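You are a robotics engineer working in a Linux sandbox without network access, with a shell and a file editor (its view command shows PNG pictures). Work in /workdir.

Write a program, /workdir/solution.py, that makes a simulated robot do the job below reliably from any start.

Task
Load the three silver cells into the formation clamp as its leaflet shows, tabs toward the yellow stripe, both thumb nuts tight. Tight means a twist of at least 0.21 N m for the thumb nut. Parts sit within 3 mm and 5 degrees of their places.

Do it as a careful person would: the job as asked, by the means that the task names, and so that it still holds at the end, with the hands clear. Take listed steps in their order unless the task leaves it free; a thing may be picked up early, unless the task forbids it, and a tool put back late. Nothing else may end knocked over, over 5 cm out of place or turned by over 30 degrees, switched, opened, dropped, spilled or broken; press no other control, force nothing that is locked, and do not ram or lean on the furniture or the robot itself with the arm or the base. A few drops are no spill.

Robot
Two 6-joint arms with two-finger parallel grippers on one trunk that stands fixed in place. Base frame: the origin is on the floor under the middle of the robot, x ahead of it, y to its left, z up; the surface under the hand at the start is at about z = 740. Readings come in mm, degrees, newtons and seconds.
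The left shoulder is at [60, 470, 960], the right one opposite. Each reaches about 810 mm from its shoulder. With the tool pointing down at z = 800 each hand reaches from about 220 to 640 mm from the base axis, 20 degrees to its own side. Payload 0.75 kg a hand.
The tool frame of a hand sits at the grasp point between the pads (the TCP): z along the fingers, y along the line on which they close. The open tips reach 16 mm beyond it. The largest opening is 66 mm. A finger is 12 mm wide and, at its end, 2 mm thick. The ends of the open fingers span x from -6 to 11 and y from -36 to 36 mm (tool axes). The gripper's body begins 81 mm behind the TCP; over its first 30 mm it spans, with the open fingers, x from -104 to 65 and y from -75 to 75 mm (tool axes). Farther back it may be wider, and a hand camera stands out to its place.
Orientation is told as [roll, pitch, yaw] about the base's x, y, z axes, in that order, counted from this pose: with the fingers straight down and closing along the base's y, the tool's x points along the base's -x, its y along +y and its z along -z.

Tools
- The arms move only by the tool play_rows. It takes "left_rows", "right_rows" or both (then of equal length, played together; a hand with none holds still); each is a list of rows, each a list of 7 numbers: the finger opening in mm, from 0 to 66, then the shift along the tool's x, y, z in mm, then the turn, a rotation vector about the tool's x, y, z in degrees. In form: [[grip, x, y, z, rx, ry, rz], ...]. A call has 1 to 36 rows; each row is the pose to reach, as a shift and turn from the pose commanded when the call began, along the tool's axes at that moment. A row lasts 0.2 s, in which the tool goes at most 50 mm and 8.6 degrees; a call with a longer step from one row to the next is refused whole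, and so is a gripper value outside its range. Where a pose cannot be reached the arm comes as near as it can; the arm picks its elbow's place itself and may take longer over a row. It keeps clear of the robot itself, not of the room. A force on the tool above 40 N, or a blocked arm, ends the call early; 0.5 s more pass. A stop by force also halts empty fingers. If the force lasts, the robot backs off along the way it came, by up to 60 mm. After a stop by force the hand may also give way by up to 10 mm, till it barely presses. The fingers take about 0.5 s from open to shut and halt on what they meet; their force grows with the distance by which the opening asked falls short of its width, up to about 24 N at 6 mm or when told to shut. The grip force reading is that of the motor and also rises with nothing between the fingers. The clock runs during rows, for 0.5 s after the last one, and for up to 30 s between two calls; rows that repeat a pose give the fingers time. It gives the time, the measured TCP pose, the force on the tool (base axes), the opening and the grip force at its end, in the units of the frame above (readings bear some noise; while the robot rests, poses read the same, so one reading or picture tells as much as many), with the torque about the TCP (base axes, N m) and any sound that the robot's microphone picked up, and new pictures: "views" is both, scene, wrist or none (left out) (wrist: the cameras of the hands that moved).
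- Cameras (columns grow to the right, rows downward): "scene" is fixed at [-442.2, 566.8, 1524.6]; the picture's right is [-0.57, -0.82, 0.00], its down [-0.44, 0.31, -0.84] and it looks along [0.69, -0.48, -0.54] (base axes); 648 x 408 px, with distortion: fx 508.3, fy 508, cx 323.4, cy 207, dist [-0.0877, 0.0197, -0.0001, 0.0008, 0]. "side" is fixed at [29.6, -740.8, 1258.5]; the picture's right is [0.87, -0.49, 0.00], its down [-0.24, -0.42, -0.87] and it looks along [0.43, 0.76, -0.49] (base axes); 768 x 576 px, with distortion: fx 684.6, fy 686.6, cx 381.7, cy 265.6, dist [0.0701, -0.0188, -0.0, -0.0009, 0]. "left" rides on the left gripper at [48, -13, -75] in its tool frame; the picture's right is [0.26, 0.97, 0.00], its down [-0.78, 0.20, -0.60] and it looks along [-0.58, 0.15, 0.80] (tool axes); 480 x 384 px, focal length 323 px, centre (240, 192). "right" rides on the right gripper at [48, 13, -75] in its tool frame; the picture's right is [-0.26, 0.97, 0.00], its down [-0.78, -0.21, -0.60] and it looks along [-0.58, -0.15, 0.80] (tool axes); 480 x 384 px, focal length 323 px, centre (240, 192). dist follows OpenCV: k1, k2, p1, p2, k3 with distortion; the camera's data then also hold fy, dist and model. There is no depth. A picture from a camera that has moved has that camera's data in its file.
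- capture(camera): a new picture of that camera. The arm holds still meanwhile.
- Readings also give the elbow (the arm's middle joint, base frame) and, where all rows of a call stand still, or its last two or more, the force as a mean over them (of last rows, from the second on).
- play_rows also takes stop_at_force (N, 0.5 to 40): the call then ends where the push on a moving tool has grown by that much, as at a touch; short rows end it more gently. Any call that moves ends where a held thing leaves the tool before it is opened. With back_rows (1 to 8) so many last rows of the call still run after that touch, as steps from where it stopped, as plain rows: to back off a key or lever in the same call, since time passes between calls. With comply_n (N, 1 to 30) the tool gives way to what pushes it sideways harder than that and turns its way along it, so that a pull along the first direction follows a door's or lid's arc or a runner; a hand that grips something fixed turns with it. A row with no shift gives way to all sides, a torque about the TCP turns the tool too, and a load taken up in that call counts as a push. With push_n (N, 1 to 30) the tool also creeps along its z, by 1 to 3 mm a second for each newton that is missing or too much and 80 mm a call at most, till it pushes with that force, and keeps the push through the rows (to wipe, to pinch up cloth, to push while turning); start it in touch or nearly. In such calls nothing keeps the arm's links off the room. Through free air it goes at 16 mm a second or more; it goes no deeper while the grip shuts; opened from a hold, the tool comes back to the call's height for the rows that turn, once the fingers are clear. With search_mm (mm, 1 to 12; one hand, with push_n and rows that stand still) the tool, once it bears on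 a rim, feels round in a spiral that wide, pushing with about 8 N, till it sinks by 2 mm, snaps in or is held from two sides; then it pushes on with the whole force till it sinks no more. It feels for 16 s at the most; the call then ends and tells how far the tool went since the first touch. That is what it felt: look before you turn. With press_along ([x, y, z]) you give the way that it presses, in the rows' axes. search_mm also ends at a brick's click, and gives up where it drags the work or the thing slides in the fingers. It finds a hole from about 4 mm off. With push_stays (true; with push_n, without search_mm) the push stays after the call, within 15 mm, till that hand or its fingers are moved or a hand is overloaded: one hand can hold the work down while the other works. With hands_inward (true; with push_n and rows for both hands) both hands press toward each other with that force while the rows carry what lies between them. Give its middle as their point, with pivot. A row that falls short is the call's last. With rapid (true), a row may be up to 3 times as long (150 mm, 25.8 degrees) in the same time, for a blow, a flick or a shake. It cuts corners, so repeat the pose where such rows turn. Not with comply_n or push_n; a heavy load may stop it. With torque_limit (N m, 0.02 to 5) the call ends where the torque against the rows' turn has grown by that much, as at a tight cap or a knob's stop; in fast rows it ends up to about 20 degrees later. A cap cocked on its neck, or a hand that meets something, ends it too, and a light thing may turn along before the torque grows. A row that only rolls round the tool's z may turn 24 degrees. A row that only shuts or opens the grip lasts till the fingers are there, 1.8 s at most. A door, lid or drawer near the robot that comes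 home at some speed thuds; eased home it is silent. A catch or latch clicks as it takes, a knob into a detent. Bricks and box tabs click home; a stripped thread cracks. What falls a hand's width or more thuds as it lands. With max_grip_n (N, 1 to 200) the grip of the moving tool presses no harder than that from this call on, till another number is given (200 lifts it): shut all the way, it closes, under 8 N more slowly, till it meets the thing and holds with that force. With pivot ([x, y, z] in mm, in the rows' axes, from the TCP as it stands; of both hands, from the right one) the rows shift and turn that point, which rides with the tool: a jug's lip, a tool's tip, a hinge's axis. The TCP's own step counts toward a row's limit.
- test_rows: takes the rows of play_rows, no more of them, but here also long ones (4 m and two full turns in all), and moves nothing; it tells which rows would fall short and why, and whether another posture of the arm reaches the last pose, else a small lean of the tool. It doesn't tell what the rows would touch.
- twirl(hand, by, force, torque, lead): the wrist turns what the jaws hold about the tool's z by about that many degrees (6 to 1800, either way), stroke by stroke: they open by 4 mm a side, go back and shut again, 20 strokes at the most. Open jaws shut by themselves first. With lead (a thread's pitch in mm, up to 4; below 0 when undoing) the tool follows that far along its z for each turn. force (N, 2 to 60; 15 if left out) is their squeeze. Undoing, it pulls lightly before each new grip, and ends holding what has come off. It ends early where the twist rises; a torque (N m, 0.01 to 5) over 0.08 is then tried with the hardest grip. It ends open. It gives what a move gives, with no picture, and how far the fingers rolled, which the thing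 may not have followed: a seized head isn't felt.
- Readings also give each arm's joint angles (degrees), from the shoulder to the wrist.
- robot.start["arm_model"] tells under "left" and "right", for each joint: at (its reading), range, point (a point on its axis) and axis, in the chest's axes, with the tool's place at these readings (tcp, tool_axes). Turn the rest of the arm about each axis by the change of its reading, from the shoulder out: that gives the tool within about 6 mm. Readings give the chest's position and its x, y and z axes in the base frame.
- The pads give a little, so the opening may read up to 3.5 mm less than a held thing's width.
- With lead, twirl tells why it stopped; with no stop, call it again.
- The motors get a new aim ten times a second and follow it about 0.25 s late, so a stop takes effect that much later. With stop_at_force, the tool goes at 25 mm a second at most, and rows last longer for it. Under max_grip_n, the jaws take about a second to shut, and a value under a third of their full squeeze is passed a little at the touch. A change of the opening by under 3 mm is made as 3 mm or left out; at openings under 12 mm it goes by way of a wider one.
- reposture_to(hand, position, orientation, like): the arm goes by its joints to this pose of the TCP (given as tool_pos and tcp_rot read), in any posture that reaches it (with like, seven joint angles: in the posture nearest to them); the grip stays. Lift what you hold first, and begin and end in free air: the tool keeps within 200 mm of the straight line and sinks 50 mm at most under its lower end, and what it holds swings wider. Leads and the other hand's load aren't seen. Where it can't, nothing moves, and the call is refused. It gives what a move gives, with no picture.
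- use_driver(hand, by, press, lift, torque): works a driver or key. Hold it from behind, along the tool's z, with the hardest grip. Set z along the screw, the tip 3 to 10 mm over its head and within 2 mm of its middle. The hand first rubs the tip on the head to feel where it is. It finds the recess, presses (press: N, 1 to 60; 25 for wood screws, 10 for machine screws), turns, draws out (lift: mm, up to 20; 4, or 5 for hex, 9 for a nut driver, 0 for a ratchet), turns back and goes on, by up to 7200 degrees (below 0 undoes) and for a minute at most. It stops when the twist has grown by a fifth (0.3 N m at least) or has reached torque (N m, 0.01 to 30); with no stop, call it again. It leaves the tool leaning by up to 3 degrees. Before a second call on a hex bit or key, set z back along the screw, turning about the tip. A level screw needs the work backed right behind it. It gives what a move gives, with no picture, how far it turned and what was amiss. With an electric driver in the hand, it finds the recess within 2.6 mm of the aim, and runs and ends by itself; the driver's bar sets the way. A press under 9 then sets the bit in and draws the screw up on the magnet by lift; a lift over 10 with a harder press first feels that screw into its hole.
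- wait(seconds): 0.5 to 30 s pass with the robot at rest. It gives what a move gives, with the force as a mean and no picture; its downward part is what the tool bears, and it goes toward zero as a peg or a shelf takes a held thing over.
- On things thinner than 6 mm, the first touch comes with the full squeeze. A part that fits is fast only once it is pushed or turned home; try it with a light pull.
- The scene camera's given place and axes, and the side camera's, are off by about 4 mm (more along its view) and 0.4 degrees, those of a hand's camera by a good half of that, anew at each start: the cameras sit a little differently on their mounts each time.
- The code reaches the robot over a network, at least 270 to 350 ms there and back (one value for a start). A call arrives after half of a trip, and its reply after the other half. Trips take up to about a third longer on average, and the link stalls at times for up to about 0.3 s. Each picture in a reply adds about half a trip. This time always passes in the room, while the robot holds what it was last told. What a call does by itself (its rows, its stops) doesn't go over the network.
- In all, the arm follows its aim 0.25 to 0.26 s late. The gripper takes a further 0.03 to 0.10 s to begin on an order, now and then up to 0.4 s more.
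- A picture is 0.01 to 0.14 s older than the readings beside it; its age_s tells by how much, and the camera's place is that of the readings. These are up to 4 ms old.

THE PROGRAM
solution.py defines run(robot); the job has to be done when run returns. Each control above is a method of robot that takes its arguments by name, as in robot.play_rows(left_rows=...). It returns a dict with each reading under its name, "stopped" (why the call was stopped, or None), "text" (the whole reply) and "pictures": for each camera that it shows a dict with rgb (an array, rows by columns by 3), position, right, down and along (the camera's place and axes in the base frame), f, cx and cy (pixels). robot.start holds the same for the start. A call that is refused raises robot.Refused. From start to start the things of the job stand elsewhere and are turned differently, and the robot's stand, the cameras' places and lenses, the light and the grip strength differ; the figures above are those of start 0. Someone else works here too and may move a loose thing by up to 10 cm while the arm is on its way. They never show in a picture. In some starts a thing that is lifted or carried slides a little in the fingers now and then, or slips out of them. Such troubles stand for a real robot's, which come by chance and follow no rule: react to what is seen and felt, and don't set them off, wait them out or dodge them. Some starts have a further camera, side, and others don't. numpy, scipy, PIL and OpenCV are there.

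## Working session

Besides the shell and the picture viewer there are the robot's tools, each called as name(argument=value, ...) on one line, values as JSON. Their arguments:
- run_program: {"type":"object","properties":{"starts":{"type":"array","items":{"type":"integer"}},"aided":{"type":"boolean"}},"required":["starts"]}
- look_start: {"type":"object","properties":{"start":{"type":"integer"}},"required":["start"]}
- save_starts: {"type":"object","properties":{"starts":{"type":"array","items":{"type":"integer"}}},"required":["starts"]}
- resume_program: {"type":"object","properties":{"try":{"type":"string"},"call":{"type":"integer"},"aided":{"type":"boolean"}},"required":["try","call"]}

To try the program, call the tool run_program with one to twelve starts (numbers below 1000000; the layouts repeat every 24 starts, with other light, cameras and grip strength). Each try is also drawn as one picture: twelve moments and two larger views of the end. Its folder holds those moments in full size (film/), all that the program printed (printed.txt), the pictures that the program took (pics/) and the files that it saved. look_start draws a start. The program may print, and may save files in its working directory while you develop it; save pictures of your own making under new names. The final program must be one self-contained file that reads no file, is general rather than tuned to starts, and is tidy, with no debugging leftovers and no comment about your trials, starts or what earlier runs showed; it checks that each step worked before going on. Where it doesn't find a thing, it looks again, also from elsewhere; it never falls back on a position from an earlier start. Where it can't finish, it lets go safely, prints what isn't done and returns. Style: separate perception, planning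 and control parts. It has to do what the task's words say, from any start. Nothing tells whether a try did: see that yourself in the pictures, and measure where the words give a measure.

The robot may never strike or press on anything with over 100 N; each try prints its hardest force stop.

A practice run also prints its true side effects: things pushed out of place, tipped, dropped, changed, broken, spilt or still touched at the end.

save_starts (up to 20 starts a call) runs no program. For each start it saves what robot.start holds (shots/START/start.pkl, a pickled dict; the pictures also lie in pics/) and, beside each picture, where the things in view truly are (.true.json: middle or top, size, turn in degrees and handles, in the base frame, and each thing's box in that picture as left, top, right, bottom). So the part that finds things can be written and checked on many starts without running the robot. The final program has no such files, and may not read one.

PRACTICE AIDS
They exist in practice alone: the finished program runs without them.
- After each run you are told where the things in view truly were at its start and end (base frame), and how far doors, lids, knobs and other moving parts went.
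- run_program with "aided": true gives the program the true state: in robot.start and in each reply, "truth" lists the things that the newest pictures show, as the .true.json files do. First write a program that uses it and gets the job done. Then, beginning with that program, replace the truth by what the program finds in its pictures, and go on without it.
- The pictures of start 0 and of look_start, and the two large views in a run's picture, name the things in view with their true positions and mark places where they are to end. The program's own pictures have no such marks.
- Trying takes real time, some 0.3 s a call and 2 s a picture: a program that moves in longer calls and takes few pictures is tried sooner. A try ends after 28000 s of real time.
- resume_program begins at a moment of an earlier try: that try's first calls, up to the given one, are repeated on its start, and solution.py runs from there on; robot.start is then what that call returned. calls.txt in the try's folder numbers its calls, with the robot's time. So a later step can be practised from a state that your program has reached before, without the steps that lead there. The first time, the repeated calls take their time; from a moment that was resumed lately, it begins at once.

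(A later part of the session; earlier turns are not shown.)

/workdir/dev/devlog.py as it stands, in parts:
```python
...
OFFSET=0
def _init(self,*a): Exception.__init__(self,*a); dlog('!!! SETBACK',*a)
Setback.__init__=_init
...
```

run_program(starts=[72,73,74,75,76,77,78,79,80,81,82,83])

```text
start 72: the program ran to its end; ended at 2088 s after 947 calls; force stops 1, the hardest at 40 N; side effects: none; picture: runs/036_start72/film.png
truly, at the start (base frame, mm): cell carrier middle [357.0, 185.0, 754.0], turned -90.0 degrees; bare pouch cell middle [346.0, -205.0, 758.0], turned -90.0 degrees; cell carrier middle [466.0, 249.0, 754.0], turned 103.0 degrees; bare pouch cell middle [454.0, -205.0, 758.0], turned -90.0 degrees; cell carrier middle [573.0, 185.0, 754.0], turned -90.0 degrees; bare pouch cell middle [562.0, -205.0, 758.0], turned -90.0 degrees; pressure plate middle [585.0, -30.0, 752.0], turned -90.0 degrees; die spring middle [275.0, -63.0, 749.0], turned 88.0 degrees; die spring middle [403.0, -417.0, 752.0], turned -169.0 degrees; bridge bar middle [340.0, -30.0, 752.0], turned -90.0 degrees; thumb nut middle [517.0, -357.0, 751.0], turned 28.0 degrees; thumb nut middle [629.0, -287.0, 755.0], turned 179.0 degrees; clamp base middle [471.0, -30.0, 800.0], turned -90.0 degrees; clamp kit board middle [465.0, -30.0, 748.0], turned -90.0 degrees
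truly, at the end (base frame, mm): cell carrier middle [476.0, -30.0, 792.0], turned -95.0 degrees; bare pouch cell middle [469.0, -30.0, 784.0], turned -95.0 degrees; cell carrier middle [476.0, -31.0, 780.0], turned -95.0 degrees; bare pouch cell middle [469.0, -29.0, 796.0], turned -95.0 degrees; cell carrier middle [475.0, -30.0, 769.0], turned -95.0 degrees; bare pouch cell middle [468.0, -29.0, 773.0], turned -96.0 degrees; pressure plate middle [476.0, -30.0, 802.0], turned -95.0 degrees; die spring middle [494.0, 39.0, 819.0], turned -118.0 degrees; die spring middle [482.0, -102.0, 819.0], turned -149.0 degrees; bridge bar middle [488.0, -31.0, 835.0], turned -95.0 degrees; thumb nut middle [481.0, -101.0, 846.0], turned -103.0 degrees; thumb nut middle [494.0, 38.0, 847.0], turned 109.0 degrees; work t-shirt middle [484.0, -494.0, 786.0], its own corners (two of the hem, then the upper outer ends) [[442.0, -590.0, 742.0], [460.0, -560.0, 741.0], [524.0, -591.0, 770.0], [510.0, -589.0, 744.0]], the middle of its top edge [506.0, -435.0, 819.0], 12% lying open; knurled nut middle [592.0, 450.0, 795.0], turned -90.0 degrees; keeper plate middle [609.0, 450.0, 784.0], turned -90.0 degrees; stop bar middle [643.0, 450.0, 836.0], turned -90.0 degrees
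Done: the three cells are loaded and both thumb nuts are tight.
cpu 116

start 73: the program ran to its end; ended at 2171 s after 1018 calls; force stops 0; side effects: none; picture: runs/036_start73/film.png
truly, at the start (base frame, mm): cell carrier middle [392.0, 147.0, 754.0], turned 117.0 degrees; bare pouch cell middle [396.0, -305.0, 758.0], turned -90.0 degrees; cell carrier middle [515.0, 85.0, 754.0], turned -90.0 degrees; bare pouch cell middle [504.0, -305.0, 758.0], turned -90.0 degrees; cell carrier middle [623.0, 85.0, 754.0], turned -90.0 degrees; bare pouch cell middle [612.0, -305.0, 758.0], turned -90.0 degrees; pressure plate middle [635.0, -130.0, 752.0], turned -90.0 degrees; die spring middle [346.0, -425.0, 760.0], turned -170.0 degrees; die spring middle [449.0, -220.0, 760.0], turned -71.0 degrees; bridge bar middle [371.0, -111.0, 752.0], turned -124.0 degrees; thumb nut middle [606.0, -389.0, 755.0], turned -4.0 degrees; thumb nut middle [455.0, -443.0, 755.0], turned 4.0 degrees; clamp base middle [521.0, -130.0, 800.0], turned -90.0 degrees; clamp kit board middle [515.0, -130.0, 748.0], turned -90.0 degrees; knurled nut middle [642.0, 350.0, 795.0], turned -90.0 degrees
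truly, at the end (base frame, mm): cell carrier middle [523.0, -129.0, 769.0], turned -89.0 degrees; bare pouch cell middle [515.0, -128.0, 784.0], turned -89.0 degrees; cell carrier middle [522.0, -128.0, 780.0], turned -89.0 degrees; bare pouch cell middle [517.0, -129.0, 773.0], turned -89.0 degrees; cell carrier middle [522.0, -128.0, 792.0], turned -89.0 degrees; bare pouch cell middle [515.0, -129.0, 796.0], turned -88.0 degrees; pressure plate middle [522.0, -129.0, 802.0], turned -89.0 degrees; die spring middle [533.0, -58.0, 819.0], turned -100.0 degrees; die spring middle [536.0, -199.0, 818.0], turned 152.0 degrees; bridge bar middle [535.0, -129.0, 835.0], turned 91.0 degrees; thumb nut middle [536.0, -198.0, 846.0], turned -143.0 degrees; thumb nut middle [533.0, -58.0, 847.0], turned 150.0 degrees; work t-shirt middle [534.0, -593.0, 786.0], its own corners (two of the hem, then the upper outer ends) [[492.0, -690.0, 742.0], [510.0, -660.0, 741.0], [574.0, -691.0, 770.0], [560.0, -689.0, 744.0]], the middle of its top edge [556.0, -535.0, 819.0], 12% lying open; knurled nut middle [642.0, 350.0, 795.0], turned -90.0 degrees; clamp base middle [520.0, -129.0, 800.0], turned -89.0 degrees; keeper plate middle [659.0, 350.0, 784.0], turned -90.0 degrees
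something slipped out of the right hand; trying again
the plate is not where it was; trying again
something slipped out of the right hand; trying again
something slipped out of the right hand; trying again
Done: the three cells are loaded and both thumb nuts are tight.
cpu 128

start 74: the program ran to its end; ended at 1900 s after 824 calls; force stops 0; side effects: none; picture: runs/036_start74/film.png
truly, at the start (base frame, mm): cell carrier middle [294.0, 161.0, 754.0], turned -97.0 degrees; bare pouch cell middle [346.0, -305.0, 758.0], turned -90.0 degrees; cell carrier middle [465.0, 85.0, 754.0], turned -90.0 degrees; bare pouch cell middle [454.0, -305.0, 758.0], turned -90.0 degrees; cell carrier middle [573.0, 85.0, 754.0], turned -90.0 degrees; bare pouch cell middle [562.0, -305.0, 758.0], turned -90.0 degrees; pressure plate middle [585.0, -130.0, 752.0], turned -90.0 degrees; die spring middle [283.0, -411.0, 752.0], turned -71.0 degrees; die spring middle [397.0, -503.0, 752.0], turned -127.0 degrees; bridge bar middle [345.0, -150.0, 752.0], turned 81.0 degrees; thumb nut middle [456.0, -408.0, 755.0], turned -152.0 degrees; thumb nut middle [614.0, -397.0, 755.0], turned -73.0 degrees; clamp base middle [471.0, -130.0, 800.0], turned -90.0 degrees; work t-shirt middle [484.0, -594.0, 786.0], its own corners (two of the hem, then the upper outer ends) [[442.0, -691.0, 742.0], [460.0, -660.0, 741.0], [523.0, -691.0, 770.0], [510.0, -689.0, 744.0]], the middle of its top edge [506.0, -535.0, 819.0], 12% lying open; clamp kit board middle [465.0, -130.0, 748.0], turned -90.0 degrees; knurled nut middle [592.0, 350.0, 795.0], turned -90.0 degrees
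truly, at the end (base frame, mm): cell carrier middle [474.0, -129.0, 769.0], turned -90.0 degrees; bare pouch cell middle [467.0, -128.0, 784.0], turned -90.0 degrees; cell carrier middle [474.0, -128.0, 780.0], turned -90.0 degrees; bare pouch cell middle [468.0, -129.0, 796.0], turned -90.0 degrees; cell carrier middle [474.0, -129.0, 792.0], turned -90.0 degrees; bare pouch cell middle [467.0, -129.0, 773.0], turned -90.0 degrees; pressure plate middle [474.0, -128.0, 802.0], turned -90.0 degrees; die spring middle [486.0, -59.0, 819.0], turned 52.0 degrees; die spring middle [486.0, -199.0, 818.0], turned -72.0 degrees; bridge bar middle [486.0, -129.0, 835.0], turned 90.0 degrees; thumb nut middle [485.0, -199.0, 846.0], turned 148.0 degrees; thumb nut middle [486.0, -59.0, 847.0], turned -59.0 degrees; work t-shirt middle [484.0, -594.0, 786.0], its own corners (two of the hem, then the upper outer ends) [[442.0, -691.0, 742.0], [460.0, -660.0, 741.0], [523.0, -691.0, 770.0], [510.0, -689.0, 744.0]], the middle of its top edge [506.0, -535.0, 819.0], 12% lying open; knurled nut middle [592.0, 350.0, 795.0], turned -90.0 degrees; stop bar middle [643.0, 350.0, 836.0], turned -90.0 degrees; keeper plate middle [610.0, 350.0, 784.0], turned -90.0 degrees
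Done: the three cells are loaded and both thumb nuts are tight.
cpu 115

start 75: the program ran to its end; ended at 2392 s after 1097 calls; force stops 0; side effects: none; picture: runs/036_start75/film.png
truly, at the start (base frame, mm): cell carrier middle [357.0, 185.0, 754.0], turned -90.0 degrees; bare pouch cell middle [346.0, -205.0, 758.0], turned -90.0 degrees; cell carrier middle [465.0, 185.0, 754.0], turned -90.0 degrees; bare pouch cell middle [454.0, -205.0, 758.0], turned -90.0 degrees; cell carrier middle [573.0, 185.0, 754.0], turned -90.0 degrees; bare pouch cell middle [562.0, -205.0, 758.0], turned -90.0 degrees; pressure plate middle [585.0, -30.0, 752.0], turned -90.0 degrees; die spring middle [282.0, -219.0, 752.0], turned 85.0 degrees; die spring middle [475.0, -360.0, 752.0], turned 4.0 degrees; bridge bar middle [290.0, -9.0, 750.0], turned -90.0 degrees; thumb nut middle [398.0, -331.0, 755.0], turned -12.0 degrees; thumb nut middle [520.0, -295.0, 755.0], turned 173.0 degrees; clamp base middle [471.0, -30.0, 800.0], turned -90.0 degrees; clamp kit board middle [465.0, -30.0, 748.0], turned -90.0 degrees; work t-shirt middle [484.0, -494.0, 786.0], its own corners (two of the hem, then the upper outer ends) [[442.0, -591.0, 742.0], [460.0, -560.0, 741.0], [523.0, -591.0, 770.0], [510.0, -589.0, 744.0]], the middle of its top edge [506.0, -435.0, 819.0], 12% lying open
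truly, at the end (base frame, mm): cell carrier middle [473.0, -30.0, 792.0], turned -90.0 degrees; bare pouch cell middle [467.0, -30.0, 773.0], turned -90.0 degrees; cell carrier middle [474.0, -31.0, 780.0], turned -90.0 degrees; bare pouch cell middle [466.0, -30.0, 797.0], turned -90.0 degrees; cell carrier middle [474.0, -30.0, 768.0], turned -90.0 degrees; bare pouch cell middle [468.0, -31.0, 785.0], turned -90.0 degrees; pressure plate middle [474.0, -30.0, 803.0], turned -90.0 degrees; die spring middle [486.0, -101.0, 819.0], turned 74.0 degrees; die spring middle [486.0, 40.0, 819.0], turned 112.0 degrees; bridge bar middle [486.0, -31.0, 836.0], turned -90.0 degrees; thumb nut middle [485.0, -101.0, 846.0], turned -15.0 degrees; thumb nut middle [486.0, 39.0, 847.0], turned 44.0 degrees; work t-shirt middle [484.0, -494.0, 786.0], its own corners (two of the hem, then the upper outer ends) [[442.0, -591.0, 742.0], [460.0, -560.0, 741.0], [523.0, -591.0, 770.0], [510.0, -589.0, 744.0]], the middle of its top edge [506.0, -435.0, 819.0], 12% lying open; knurled nut middle [592.0, 450.0, 795.0], turned -90.0 degrees; keeper plate middle [610.0, 450.0, 784.0], turned -90.0 degrees; stop bar middle [643.0, 450.0, 836.0], turned -90.0 degrees
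something slipped out of the right hand; trying again
something slipped out of the right hand; trying again
something slipped out of the right hand; trying again
the bar needs another grasp; trying again
Done: the three cells are loaded and both thumb nuts are tight.
cpu 153

start 76: the program ran to its end; ended at 2137 s after 993 calls; force stops 1, the hardest at 40 N; side effects: none; picture: runs/036_start76/film.png
truly, at the start (base frame, mm): cell carrier middle [357.0, 135.0, 754.0], turned -90.0 degrees; bare pouch cell middle [346.0, -255.0, 758.0], turned -90.0 degrees; cell carrier middle [465.0, 135.0, 754.0], turned -90.0 degrees; bare pouch cell middle [454.0, -255.0, 758.0], turned -90.0 degrees; cell carrier middle [595.0, 207.0, 754.0], turned 88.0 degrees; bare pouch cell middle [562.0, -255.0, 758.0], turned -90.0 degrees; pressure plate middle [585.0, -80.0, 752.0], turned -90.0 degrees; die spring middle [280.0, -227.0, 752.0], turned 79.0 degrees; die spring middle [634.0, -280.0, 760.0], turned 3.0 degrees; bridge bar middle [382.0, -99.0, 752.0], turned -90.0 degrees; thumb nut middle [545.0, -413.0, 748.0], turned 6.0 degrees; thumb nut middle [543.0, -347.0, 755.0], turned 148.0 degrees; clamp base middle [471.0, -80.0, 800.0], turned -90.0 degrees; work t-shirt middle [484.0, -544.0, 786.0], its own corners (two of the hem, then the upper outer ends) [[442.0, -641.0, 742.0], [460.0, -610.0, 741.0], [523.0, -641.0, 770.0], [510.0, -639.0, 744.0]], the middle of its top edge [506.0, -485.0, 819.0], 12% lying open; clamp kit board middle [465.0, -80.0, 748.0], turned -90.0 degrees; clamp leaflet middle [799.0, -170.0, 873.0], turned -77.0 degrees
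truly, at the end (base frame, mm): cell carrier middle [477.0, -74.0, 768.0], turned -90.0 degrees; bare pouch cell middle [471.0, -73.0, 797.0], turned -90.0 degrees; cell carrier middle [477.0, -73.0, 793.0], turned -90.0 degrees; bare pouch cell middle [470.0, -72.0, 785.0], turned -90.0 degrees; cell carrier middle [477.0, -73.0, 781.0], turned -90.0 degrees; bare pouch cell middle [471.0, -73.0, 773.0], turned -90.0 degrees; pressure plate middle [477.0, -74.0, 803.0], turned -90.0 degrees; die spring middle [489.0, -4.0, 820.0], turned -132.0 degrees; die spring middle [490.0, -144.0, 820.0], turned 6.0 degrees; bridge bar middle [489.0, -73.0, 836.0], turned 90.0 degrees; thumb nut middle [489.0, -144.0, 847.0], turned 177.0 degrees; thumb nut middle [488.0, -4.0, 847.0], turned -164.0 degrees; work t-shirt middle [484.0, -544.0, 786.0], its own corners (two of the hem, then the upper outer ends) [[442.0, -641.0, 742.0], [460.0, -610.0, 741.0], [523.0, -641.0, 770.0], [510.0, -639.0, 744.0]], the middle of its top edge [506.0, -485.0, 819.0], 12% lying open; knurled nut middle [592.0, 400.0, 795.0], turned -90.0 degrees; stop bar middle [643.0, 400.0, 836.0], turned -90.0 degrees; keeper plate middle [610.0, 400.0, 784.0], turned -90.0 degrees
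the bar came off the posts; trying again
the bar came off the posts; trying again
Done: the three cells are loaded and both thumb nuts are tight.
cpu 124

start 77: the program ran to its end; ended at 2061 s after 937 calls; force stops 0; side effects: none; picture: runs/036_start77/film.png
truly, at the start (base frame, mm): cell carrier middle [357.0, 185.0, 754.0], turned -90.0 degrees; bare pouch cell middle [346.0, -205.0, 758.0], turned -90.0 degrees; cell carrier middle [465.0, 185.0, 754.0], turned -90.0 degrees; bare pouch cell middle [454.0, -205.0, 758.0], turned -90.0 degrees; cell carrier middle [573.0, 185.0, 754.0], turned -90.0 degrees; bare pouch cell middle [562.0, -205.0, 758.0], turned -90.0 degrees; pressure plate middle [585.0, -30.0, 752.0], turned -90.0 degrees; die spring middle [308.0, -328.0, 760.0], turned 113.0 degrees; die spring middle [585.0, -379.0, 752.0], turned -132.0 degrees; bridge bar middle [305.0, -37.0, 752.0], turned -76.0 degrees; thumb nut middle [442.0, -314.0, 755.0], turned -142.0 degrees; thumb nut middle [641.0, -256.0, 752.0], turned -26.0 degrees; clamp base middle [471.0, -30.0, 800.0], turned -90.0 degrees; clamp kit board middle [465.0, -30.0, 748.0], turned -90.0 degrees
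truly, at the end (base frame, mm): cell carrier middle [474.0, -31.0, 792.0], turned -91.0 degrees; bare pouch cell middle [466.0, -30.0, 784.0], turned -91.0 degrees; cell carrier middle [473.0, -31.0, 780.0], turned -91.0 degrees; bare pouch cell middle [467.0, -30.0, 796.0], turned -90.0 degrees; cell carrier middle [473.0, -32.0, 769.0], turned -91.0 degrees; bare pouch cell middle [465.0, -32.0, 773.0], turned -90.0 degrees; pressure plate middle [474.0, -31.0, 802.0], turned -90.0 degrees; die spring middle [486.0, 39.0, 819.0], turned 96.0 degrees; die spring middle [485.0, -101.0, 818.0], turned 13.0 degrees; bridge bar middle [486.0, -31.0, 835.0], turned 89.0 degrees; thumb nut middle [486.0, 39.0, 847.0], turned 92.0 degrees; thumb nut middle [485.0, -101.0, 846.0], turned -87.0 degrees; work t-shirt middle [484.0, -494.0, 786.0], its own corners (two of the hem, then the upper outer ends) [[442.0, -591.0, 742.0], [460.0, -560.0, 741.0], [523.0, -591.0, 770.0], [510.0, -589.0, 744.0]], the middle of its top edge [506.0, -435.0, 819.0], 12% lying open; stop bar middle [643.0, 450.0, 836.0], turned -90.0 degrees; upper die shoe middle [637.0, 450.0, 813.0], turned -90.0 degrees
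something slipped out of the right hand; trying again
the nut is not where it was; trying again
Done: the three cells are loaded and both thumb nuts are tight.
cpu 122

start 78: the program ran to its end; ended at 1809 s after 796 calls; force stops 0; side effects: none; picture: runs/036_start78/film.png
truly, at the start (base frame, mm): cell carrier middle [296.0, 175.0, 754.0], turned -85.0 degrees; bare pouch cell middle [296.0, -255.0, 758.0], turned -90.0 degrees; cell carrier middle [415.0, 135.0, 754.0], turned -90.0 degrees; bare pouch cell middle [404.0, -255.0, 758.0], turned -90.0 degrees; cell carrier middle [553.0, 156.0, 754.0], turned -99.0 degrees; bare pouch cell middle [512.0, -255.0, 758.0], turned -90.0 degrees; pressure plate middle [535.0, -80.0, 752.0], turned -90.0 degrees; die spring middle [348.0, -82.0, 760.0], turned -31.0 degrees; die spring middle [439.0, -348.0, 760.0], turned -10.0 degrees; bridge bar middle [290.0, -80.0, 752.0], turned -90.0 degrees; thumb nut middle [306.0, -386.0, 755.0], turned 95.0 degrees; thumb nut middle [448.0, -394.0, 755.0], turned 34.0 degrees; clamp base middle [421.0, -80.0, 800.0], turned -90.0 degrees; clamp kit board middle [415.0, -80.0, 748.0], turned -90.0 degrees; work t-shirt middle [434.0, -544.0, 786.0], its own corners (two of the hem, then the upper outer ends) [[392.0, -641.0, 742.0], [410.0, -610.0, 741.0], [473.0, -641.0, 770.0], [460.0, -639.0, 744.0]], the middle of its top edge [456.0, -485.0, 819.0], 12% lying open; clamp leaflet middle [744.0, -175.0, 873.0], turned -92.0 degrees
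truly, at the end (base frame, mm): cell carrier middle [423.0, -79.0, 769.0], turned -91.0 degrees; bare pouch cell middle [416.0, -79.0, 784.0], turned -91.0 degrees; cell carrier middle [423.0, -79.0, 780.0], turned -91.0 degrees; bare pouch cell middle [416.0, -79.0, 796.0], turned -90.0 degrees; cell carrier middle [423.0, -79.0, 792.0], turned -90.0 degrees; bare pouch cell middle [417.0, -78.0, 773.0], turned -91.0 degrees; pressure plate middle [424.0, -80.0, 802.0], turned -90.0 degrees; die spring middle [435.0, -150.0, 819.0], turned -152.0 degrees; die spring middle [436.0, -10.0, 819.0], turned 125.0 degrees; bridge bar middle [436.0, -79.0, 835.0], turned -90.0 degrees; thumb nut middle [436.0, -10.0, 847.0], turned -58.0 degrees; thumb nut middle [435.0, -150.0, 846.0], turned -61.0 degrees; work t-shirt middle [434.0, -544.0, 786.0], its own corners (two of the hem, then the upper outer ends) [[392.0, -641.0, 742.0], [410.0, -610.0, 741.0], [473.0, -641.0, 770.0], [460.0, -639.0, 744.0]], the middle of its top edge [456.0, -485.0, 819.0], 12% lying open; clamp base middle [421.0, -80.0, 800.0], turned -90.0 degrees; clamp kit board middle [415.0, -80.0, 748.0], turned -90.0 degrees
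the nut is not where it was; trying again
Done: the three cells are loaded and both thumb nuts are tight.
cpu 111

start 79: the program ran to its end; ended at 2065 s after 966 calls; force stops 0; side effects: none; picture: runs/036_start79/film.png
truly, at the start (base frame, mm): cell carrier middle [328.0, 179.0, 754.0], turned -55.0 degrees; bare pouch cell middle [346.0, -255.0, 758.0], turned -90.0 degrees; cell carrier middle [465.0, 135.0, 754.0], turned -90.0 degrees; bare pouch cell middle [454.0, -255.0, 758.0], turned -90.0 degrees; cell carrier middle [581.0, 138.0, 754.0], turned 92.0 degrees; bare pouch cell middle [562.0, -255.0, 758.0], turned -90.0 degrees; pressure plate middle [585.0, -80.0, 752.0], turned -90.0 degrees; die spring middle [331.0, -389.0, 760.0], turned -62.0 degrees; die spring middle [471.0, -414.0, 752.0], turned -26.0 degrees; bridge bar middle [340.0, -80.0, 752.0], turned -90.0 degrees; thumb nut middle [625.0, -471.0, 747.0], turned -127.0 degrees; thumb nut middle [386.0, -133.0, 755.0], turned 45.0 degrees; clamp base middle [471.0, -80.0, 800.0], turned -90.0 degrees; clamp kit board middle [465.0, -80.0, 748.0], turned -90.0 degrees; work t-shirt middle [484.0, -544.0, 786.0], its own corners (two of the hem, then the upper outer ends) [[442.0, -641.0, 742.0], [460.0, -610.0, 741.0], [523.0, -641.0, 770.0], [510.0, -639.0, 744.0]], the middle of its top edge [506.0, -485.0, 819.0], 12% lying open
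truly, at the end (base frame, mm): cell carrier middle [474.0, -79.0, 769.0], turned -91.0 degrees; bare pouch cell middle [467.0, -78.0, 784.0], turned -90.0 degrees; cell carrier middle [474.0, -78.0, 780.0], turned -90.0 degrees; bare pouch cell middle [467.0, -79.0, 773.0], turned -91.0 degrees; cell carrier middle [473.0, -78.0, 792.0], turned -90.0 degrees; bare pouch cell middle [466.0, -79.0, 796.0], turned -90.0 degrees; pressure plate middle [473.0, -78.0, 802.0], turned -90.0 degrees; die spring middle [486.0, -8.0, 819.0], turned 35.0 degrees; die spring middle [486.0, -148.0, 819.0], turned 63.0 degrees; bridge bar middle [486.0, -78.0, 835.0], turned 90.0 degrees; thumb nut middle [485.0, -148.0, 846.0], turned -169.0 degrees; thumb nut middle [486.0, -8.0, 847.0], turned -178.0 degrees; work t-shirt middle [484.0, -544.0, 786.0], its own corners (two of the hem, then the upper outer ends) [[442.0, -641.0, 742.0], [460.0, -610.0, 741.0], [523.0, -641.0, 770.0], [510.0, -639.0, 744.0]], the middle of its top edge [506.0, -485.0, 819.0], 12% lying open; stop bar middle [643.0, 400.0, 836.0], turned -90.0 degrees; upper die shoe middle [637.0, 400.0, 813.0], turned -90.0 degrees; clamp base middle [471.0, -78.0, 800.0], turned -90.0 degrees
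the carrier is not down on the stack; trying again
the bar came off the posts; trying again
Done: the three cells are loaded and both thumb nuts are tight.
cpu 119

start 80: the program ran to its end; ended at 2070 s after 940 calls; force stops 0; side effects: none; picture: runs/036_start80/film.png
truly, at the start (base frame, mm): cell carrier middle [357.0, 185.0, 754.0], turned -90.0 degrees; bare pouch cell middle [346.0, -205.0, 758.0], turned -90.0 degrees; cell carrier middle [465.0, 185.0, 754.0], turned -90.0 degrees; bare pouch cell middle [454.0, -205.0, 758.0], turned -90.0 degrees; cell carrier middle [624.0, 190.0, 754.0], turned 89.0 degrees; bare pouch cell middle [562.0, -205.0, 758.0], turned -90.0 degrees; pressure plate middle [585.0, -30.0, 752.0], turned -90.0 degrees; die spring middle [280.0, -34.0, 752.0], turned -63.0 degrees; die spring middle [655.0, -243.0, 749.0], turned -89.0 degrees; bridge bar middle [340.0, -30.0, 752.0], turned -90.0 degrees; thumb nut middle [644.0, -323.0, 750.0], turned 161.0 degrees; thumb nut middle [582.0, -338.0, 755.0], turned -155.0 degrees; clamp base middle [471.0, -30.0, 800.0], turned -90.0 degrees; clamp kit board middle [465.0, -30.0, 748.0], turned -90.0 degrees; work t-shirt middle [484.0, -494.0, 786.0], its own corners (two of the hem, then the upper outer ends) [[442.0, -591.0, 742.0], [460.0, -560.0, 741.0], [523.0, -591.0, 770.0], [510.0, -589.0, 744.0]], the middle of its top edge [506.0, -435.0, 819.0], 12% lying open
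truly, at the end (base frame, mm): cell carrier middle [474.0, -30.0, 780.0], turned -90.0 degrees; bare pouch cell middle [466.0, -30.0, 784.0], turned -90.0 degrees; cell carrier middle [474.0, -29.0, 769.0], turned -90.0 degrees; bare pouch cell middle [468.0, -30.0, 796.0], turned -90.0 degrees; cell carrier middle [475.0, -29.0, 792.0], turned -90.0 degrees; bare pouch cell middle [468.0, -28.0, 773.0], turned -90.0 degrees; pressure plate middle [475.0, -29.0, 802.0], turned -90.0 degrees; die spring middle [487.0, 41.0, 819.0], turned 35.0 degrees; die spring middle [486.0, -99.0, 819.0], turned -170.0 degrees; bridge bar middle [486.0, -29.0, 835.0], turned -90.0 degrees; thumb nut middle [486.0, -99.0, 846.0], turned 37.0 degrees; thumb nut middle [486.0, 41.0, 847.0], turned -140.0 degrees; work t-shirt middle [484.0, -494.0, 786.0], its own corners (two of the hem, then the upper outer ends) [[442.0, -591.0, 742.0], [460.0, -560.0, 741.0], [523.0, -591.0, 770.0], [510.0, -589.0, 744.0]], the middle of its top edge [506.0, -435.0, 819.0], 12% lying open; knurled nut middle [592.0, 450.0, 795.0], turned -90.0 degrees; keeper plate middle [610.0, 450.0, 784.0], turned -90.0 degrees; stop bar middle [643.0, 450.0, 836.0], turned -90.0 degrees
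Done: the three cells are loaded and both thumb nuts are tight.
cpu 120

start 81: the program ran to its end; ended at 2092 s after 968 calls; force stops 0; side effects: none; picture: runs/036_start81/film.png
truly, at the start (base frame, mm): cell carrier middle [404.0, 157.0, 754.0], turned -92.0 degrees; bare pouch cell middle [396.0, -305.0, 758.0], turned -90.0 degrees; cell carrier middle [515.0, 85.0, 754.0], turned -90.0 degrees; bare pouch cell middle [504.0, -305.0, 758.0], turned -90.0 degrees; cell carrier middle [623.0, 85.0, 754.0], turned -90.0 degrees; bare pouch cell middle [612.0, -305.0, 758.0], turned -90.0 degrees; pressure plate middle [635.0, -130.0, 752.0], turned -90.0 degrees; die spring middle [326.0, -381.0, 749.0], turned -89.0 degrees; die spring middle [430.0, -383.0, 760.0], turned 173.0 degrees; bridge bar middle [410.0, -155.0, 752.0], turned 88.0 degrees; thumb nut middle [534.0, -442.0, 755.0], turned -151.0 degrees; thumb nut middle [679.0, -340.0, 755.0], turned -91.0 degrees; clamp base middle [521.0, -130.0, 800.0], turned -90.0 degrees; clamp kit board middle [515.0, -130.0, 748.0], turned -90.0 degrees; work t-shirt middle [534.0, -594.0, 786.0], its own corners (two of the hem, then the upper outer ends) [[492.0, -691.0, 742.0], [510.0, -660.0, 741.0], [573.0, -691.0, 770.0], [560.0, -689.0, 744.0]], the middle of its top edge [556.0, -535.0, 819.0], 12% lying open
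truly, at the end (base frame, mm): cell carrier middle [521.0, -128.0, 769.0], turned -91.0 degrees; bare pouch cell middle [515.0, -128.0, 773.0], turned -91.0 degrees; cell carrier middle [521.0, -129.0, 780.0], turned -91.0 degrees; bare pouch cell middle [515.0, -130.0, 784.0], turned -91.0 degrees; cell carrier middle [521.0, -129.0, 792.0], turned -91.0 degrees; bare pouch cell middle [514.0, -129.0, 796.0], turned -91.0 degrees; pressure plate middle [521.0, -128.0, 802.0], turned -91.0 degrees; die spring middle [533.0, -199.0, 818.0], turned 172.0 degrees; die spring middle [534.0, -59.0, 819.0], turned -99.0 degrees; bridge bar middle [533.0, -129.0, 835.0], turned -91.0 degrees; thumb nut middle [534.0, -59.0, 847.0], turned 13.0 degrees; thumb nut middle [532.0, -199.0, 846.0], turned 37.0 degrees; work t-shirt middle [534.0, -594.0, 786.0], its own corners (two of the hem, then the upper outer ends) [[492.0, -691.0, 742.0], [510.0, -660.0, 741.0], [573.0, -691.0, 770.0], [560.0, -689.0, 744.0]], the middle of its top edge [556.0, -535.0, 819.0], 12% lying open; knurled nut middle [642.0, 350.0, 795.0], turned -90.0 degrees; clamp base middle [519.0, -129.0, 800.0], turned -91.0 degrees; keeper plate middle [660.0, 350.0, 784.0], turned -90.0 degrees
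something slipped out of the right hand; trying again
the fingers closed to 0 mm on the nut; trying again
Done: the three cells are loaded and both thumb nuts are tight.
cpu 122

start 82: the program ran to its end; ended at 1802 s after 825 calls; force stops 0; side effects: none; picture: runs/036_start82/film.png
truly, at the start (base frame, mm): cell carrier middle [357.0, 185.0, 754.0], turned -90.0 degrees; bare pouch cell middle [346.0, -205.0, 758.0], turned -90.0 degrees; cell carrier middle [465.0, 185.0, 754.0], turned -90.0 degrees; bare pouch cell middle [454.0, -205.0, 758.0], turned -90.0 degrees; cell carrier middle [573.0, 185.0, 754.0], turned -90.0 degrees; bare pouch cell middle [562.0, -205.0, 758.0], turned -90.0 degrees; pressure plate middle [585.0, -30.0, 752.0], turned -90.0 degrees; die spring middle [281.0, -260.0, 752.0], turned -175.0 degrees; die spring middle [351.0, -332.0, 760.0], turned -66.0 degrees; bridge bar middle [327.0, -37.0, 752.0], turned 126.0 degrees; thumb nut middle [419.0, -356.0, 752.0], turned 178.0 degrees; thumb nut middle [534.0, -321.0, 755.0], turned 86.0 degrees; clamp base middle [471.0, -30.0, 800.0], turned -90.0 degrees; clamp kit board middle [465.0, -30.0, 748.0], turned -90.0 degrees
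truly, at the end (base frame, mm): cell carrier middle [471.0, -31.0, 792.0], turned -91.0 degrees; bare pouch cell middle [466.0, -30.0, 784.0], turned -91.0 degrees; cell carrier middle [472.0, -31.0, 780.0], turned -91.0 degrees; bare pouch cell middle [463.0, -30.0, 796.0], turned -91.0 degrees; cell carrier middle [472.0, -31.0, 769.0], turned -91.0 degrees; bare pouch cell middle [466.0, -31.0, 773.0], turned -91.0 degrees; pressure plate middle [472.0, -30.0, 802.0], turned -91.0 degrees; die spring middle [482.0, -101.0, 819.0], turned -111.0 degrees; die spring middle [485.0, 39.0, 819.0], turned 18.0 degrees; bridge bar middle [484.0, -31.0, 835.0], turned -91.0 degrees; thumb nut middle [482.0, -101.0, 846.0], turned 167.0 degrees; thumb nut middle [485.0, 39.0, 847.0], turned -18.0 degrees; work t-shirt middle [484.0, -493.0, 786.0], its own corners (two of the hem, then the upper outer ends) [[442.0, -590.0, 742.0], [460.0, -560.0, 741.0], [524.0, -591.0, 770.0], [510.0, -589.0, 744.0]], the middle of its top edge [506.0, -435.0, 819.0], 12% lying open; knurled nut middle [592.0, 450.0, 795.0], turned -90.0 degrees; keeper plate middle [609.0, 450.0, 784.0], turned -90.0 degrees; stop bar middle [643.0, 450.0, 836.0], turned -90.0 degrees
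something slipped out of the right hand; trying again
Done: the three cells are loaded and both thumb nuts are tight.
cpu 97

start 83: the program ran to its end; ended at 1876 s after 859 calls; force stops 0; side effects: none; picture: runs/036_start83/film.png
truly, at the start (base frame, mm): cell carrier middle [357.0, 185.0, 754.0], turned -90.0 degrees; bare pouch cell middle [346.0, -205.0, 758.0], turned -90.0 degrees; cell carrier middle [465.0, 185.0, 754.0], turned -90.0 degrees; bare pouch cell middle [454.0, -205.0, 758.0], turned -90.0 degrees; cell carrier middle [573.0, 185.0, 754.0], turned -90.0 degrees; bare pouch cell middle [562.0, -205.0, 758.0], turned -90.0 degrees; pressure plate middle [585.0, -30.0, 752.0], turned -90.0 degrees; die spring middle [335.0, -339.0, 760.0], turned -123.0 degrees; die spring middle [398.0, -117.0, 760.0], turned 74.0 degrees; bridge bar middle [340.0, -30.0, 752.0], turned -90.0 degrees; thumb nut middle [469.0, -335.0, 755.0], turned 178.0 degrees; thumb nut middle [594.0, -342.0, 755.0], turned -25.0 degrees; clamp base middle [471.0, -30.0, 800.0], turned -90.0 degrees; clamp kit board middle [465.0, -30.0, 748.0], turned -90.0 degrees
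truly, at the end (base frame, mm): cell carrier middle [474.0, -30.0, 792.0], turned -90.0 degrees; bare pouch cell middle [467.0, -30.0, 797.0], turned -90.0 degrees; cell carrier middle [473.0, -31.0, 780.0], turned -90.0 degrees; bare pouch cell middle [466.0, -32.0, 773.0], turned -90.0 degrees; cell carrier middle [473.0, -31.0, 768.0], turned -90.0 degrees; bare pouch cell middle [467.0, -31.0, 785.0], turned -90.0 degrees; pressure plate middle [473.0, -30.0, 803.0], turned -90.0 degrees; die spring middle [485.0, 39.0, 819.0], turned -6.0 degrees; die spring middle [485.0, -101.0, 819.0], turned -76.0 degrees; bridge bar middle [486.0, -30.0, 836.0], turned -90.0 degrees; thumb nut middle [485.0, -101.0, 846.0], turned -72.0 degrees; thumb nut middle [485.0, 39.0, 847.0], turned 74.0 degrees; work t-shirt middle [484.0, -494.0, 786.0], its own corners (two of the hem, then the upper outer ends) [[442.0, -591.0, 742.0], [460.0, -560.0, 741.0], [523.0, -591.0, 770.0], [510.0, -589.0, 744.0]], the middle of its top edge [506.0, -435.0, 819.0], 12% lying open; knurled nut middle [592.0, 450.0, 795.0], turned -90.0 degrees; keeper plate middle [610.0, 450.0, 784.0], turned -90.0 degrees; stop bar middle [643.0, 450.0, 836.0], turned -90.0 degrees
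something slipped out of the right hand; trying again
the nut is not where it was; trying again
Done: the three cells are loaded and both thumb nuts are tight.
cpu 110
```

```bash
cd /workdir && for d in runs/036_*; do [ -d $d/raw ] || cp -rl $d/pics $d/raw; done; mkdir -p bak/s9 && cp src/*.py bak/s9/; ls runs/036_start72 | grep -v -E "^ov_|^ck_"; for d in runs/036_*; do echo "$d | $(grep -E '=== wind' $d/log.txt | sed -E 's/.*wind //' | awk '{printf "%.2f ",$1}') | $(grep SETBACK $d/log.txt | sed -E 's/ t[0-9]+\]//; s/!!! SETBACK//; s/\/[0-9]+//' | grep -v torque | cut -c1-70 | head -8 | tr '\n' ';')"; done
```

```text
calls.pkl
calls.txt
film
film.png
fine.txt
log.txt
pics
printed.txt
raw
solution.py
runs/036_start72 | 0.00 0.39 0.56 0.47  | 
runs/036_start73 | 0.00 0.38 0.42 0.44  | [294  something slipped out of the right hand;[322  the plate is not where it was;[750  something slipped out of the right hand;[763  something slipped out of the right hand;
runs/036_start74 | 0.00 0.51 0.45 0.36  | 
runs/036_start75 | 0.00 0.41 0.29 0.35  | [340  something slipped out of the right hand;[405  something slipped out of the right hand;[516  something slipped out of the right hand;[530  the bar needs another grasp;
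runs/036_start76 | 0.00 0.33 0.32 0.39  | [435  the bar came off the posts;[497  the bar came off the posts;
runs/036_start77 | 0.00 0.28 0.39 0.35  | [197  something slipped out of the right hand;[438  the nut is not where it was;
runs/036_start78 | 0.00 0.39 0.34 0.36  | [605  the nut is not where it was;
runs/036_start79 | 0.00 0.50 0.36 0.38  | [102  the carrier is not down on the stack;[446  the bar came off the posts;
runs/036_start80 | 0.00 0.44 0.34 0.43  | 
runs/036_start81 | 0.00 0.35 0.40 0.36  | [146  something slipped out of the right hand;[693  the fingers closed to 0 mm on the nut;
runs/036_start82 | 0.00 0.33 0.34 0.33  | [692  something slipped out of the right hand;
runs/036_start83 | 0.00 0.38 0.26 0.44  | [323  something slipped out of the right hand;[379  the nut is not where it was;
```

View /workdir/runs/036_start72/film.png

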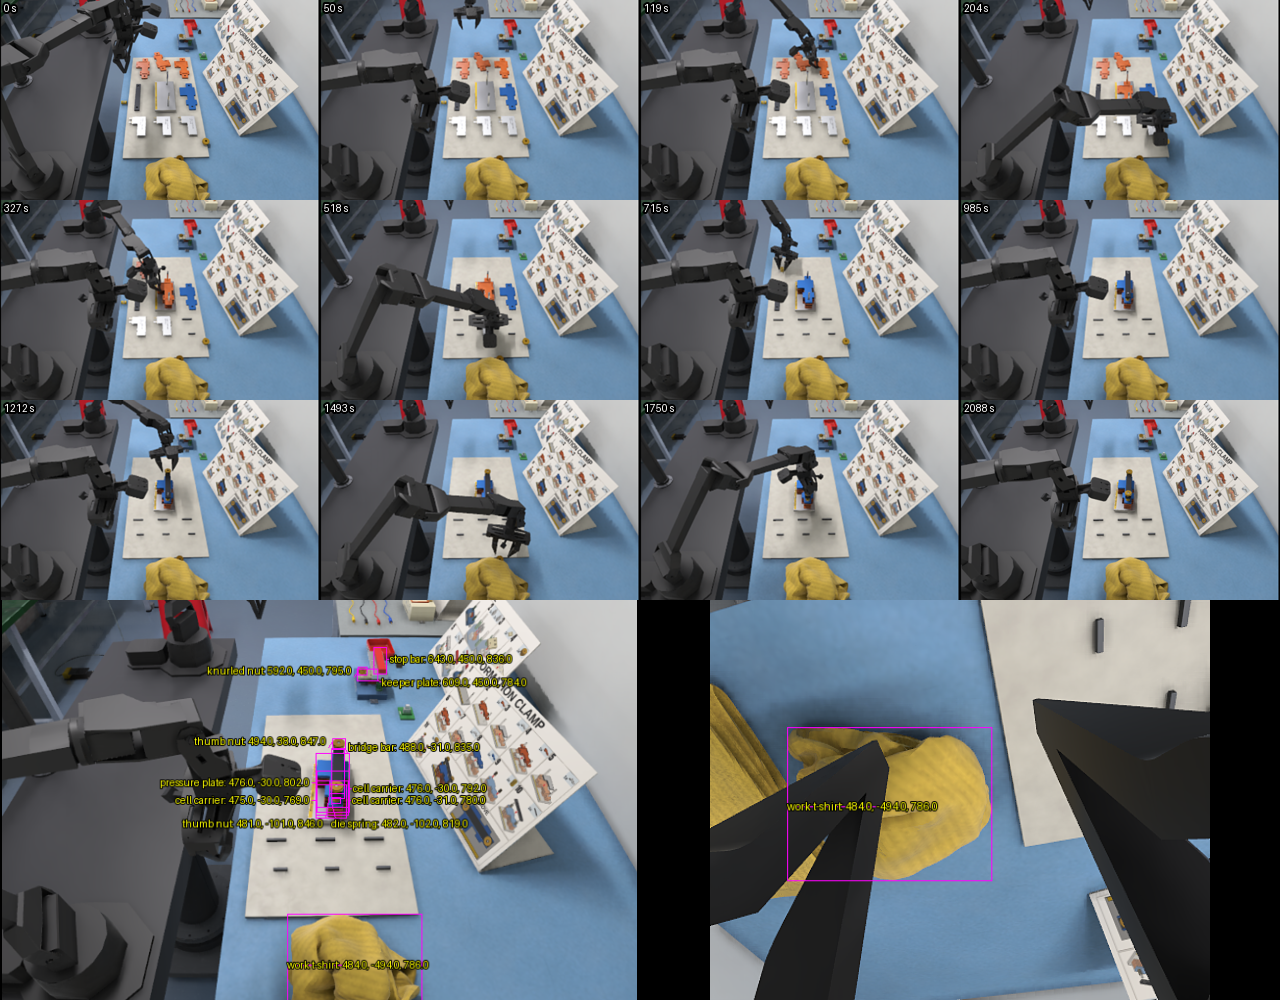

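```bash
cd /workdir && ls && wc -l src/*.py && cat build.sh && ls runs | tail -20 && ls bak
```

```text
bak
build.sh
cache
dev
dump.py
fine.txt
log.txt
pics
runs
shots
solution.py
src
start0
   111 src/a_geometry.py
   314 src/b_models.py
   291 src/c_vision.py
   190 src/c_xsearch.py
    81 src/d_calibration.py
   164 src/e_scene.py
    74 src/f_kinematics.py
   436 src/g_planner.py
   280 src/h_arm.py
   113 src/i_worker.py
   465 src/j_skills.py
  2519 total
#!/bin/bash
# usage: build.sh [dev files...]
cd /workdir; cat src/*.py "$@" > solution.py; python3 -c "
import ast;ast.parse(open('/workdir/solution.py').read())"
034_start52
034_start53
034_start54
034_start55
034_start56
034_start57
034_start58
034_start59
036_start72
036_start73
036_start74
036_start75
036_start76
036_start77
036_start78
036_start79
036_start80
036_start81
036_start82
036_start83
s1
s2
s3
s4
s5
s6
s7
s8
s9
src_0115
```

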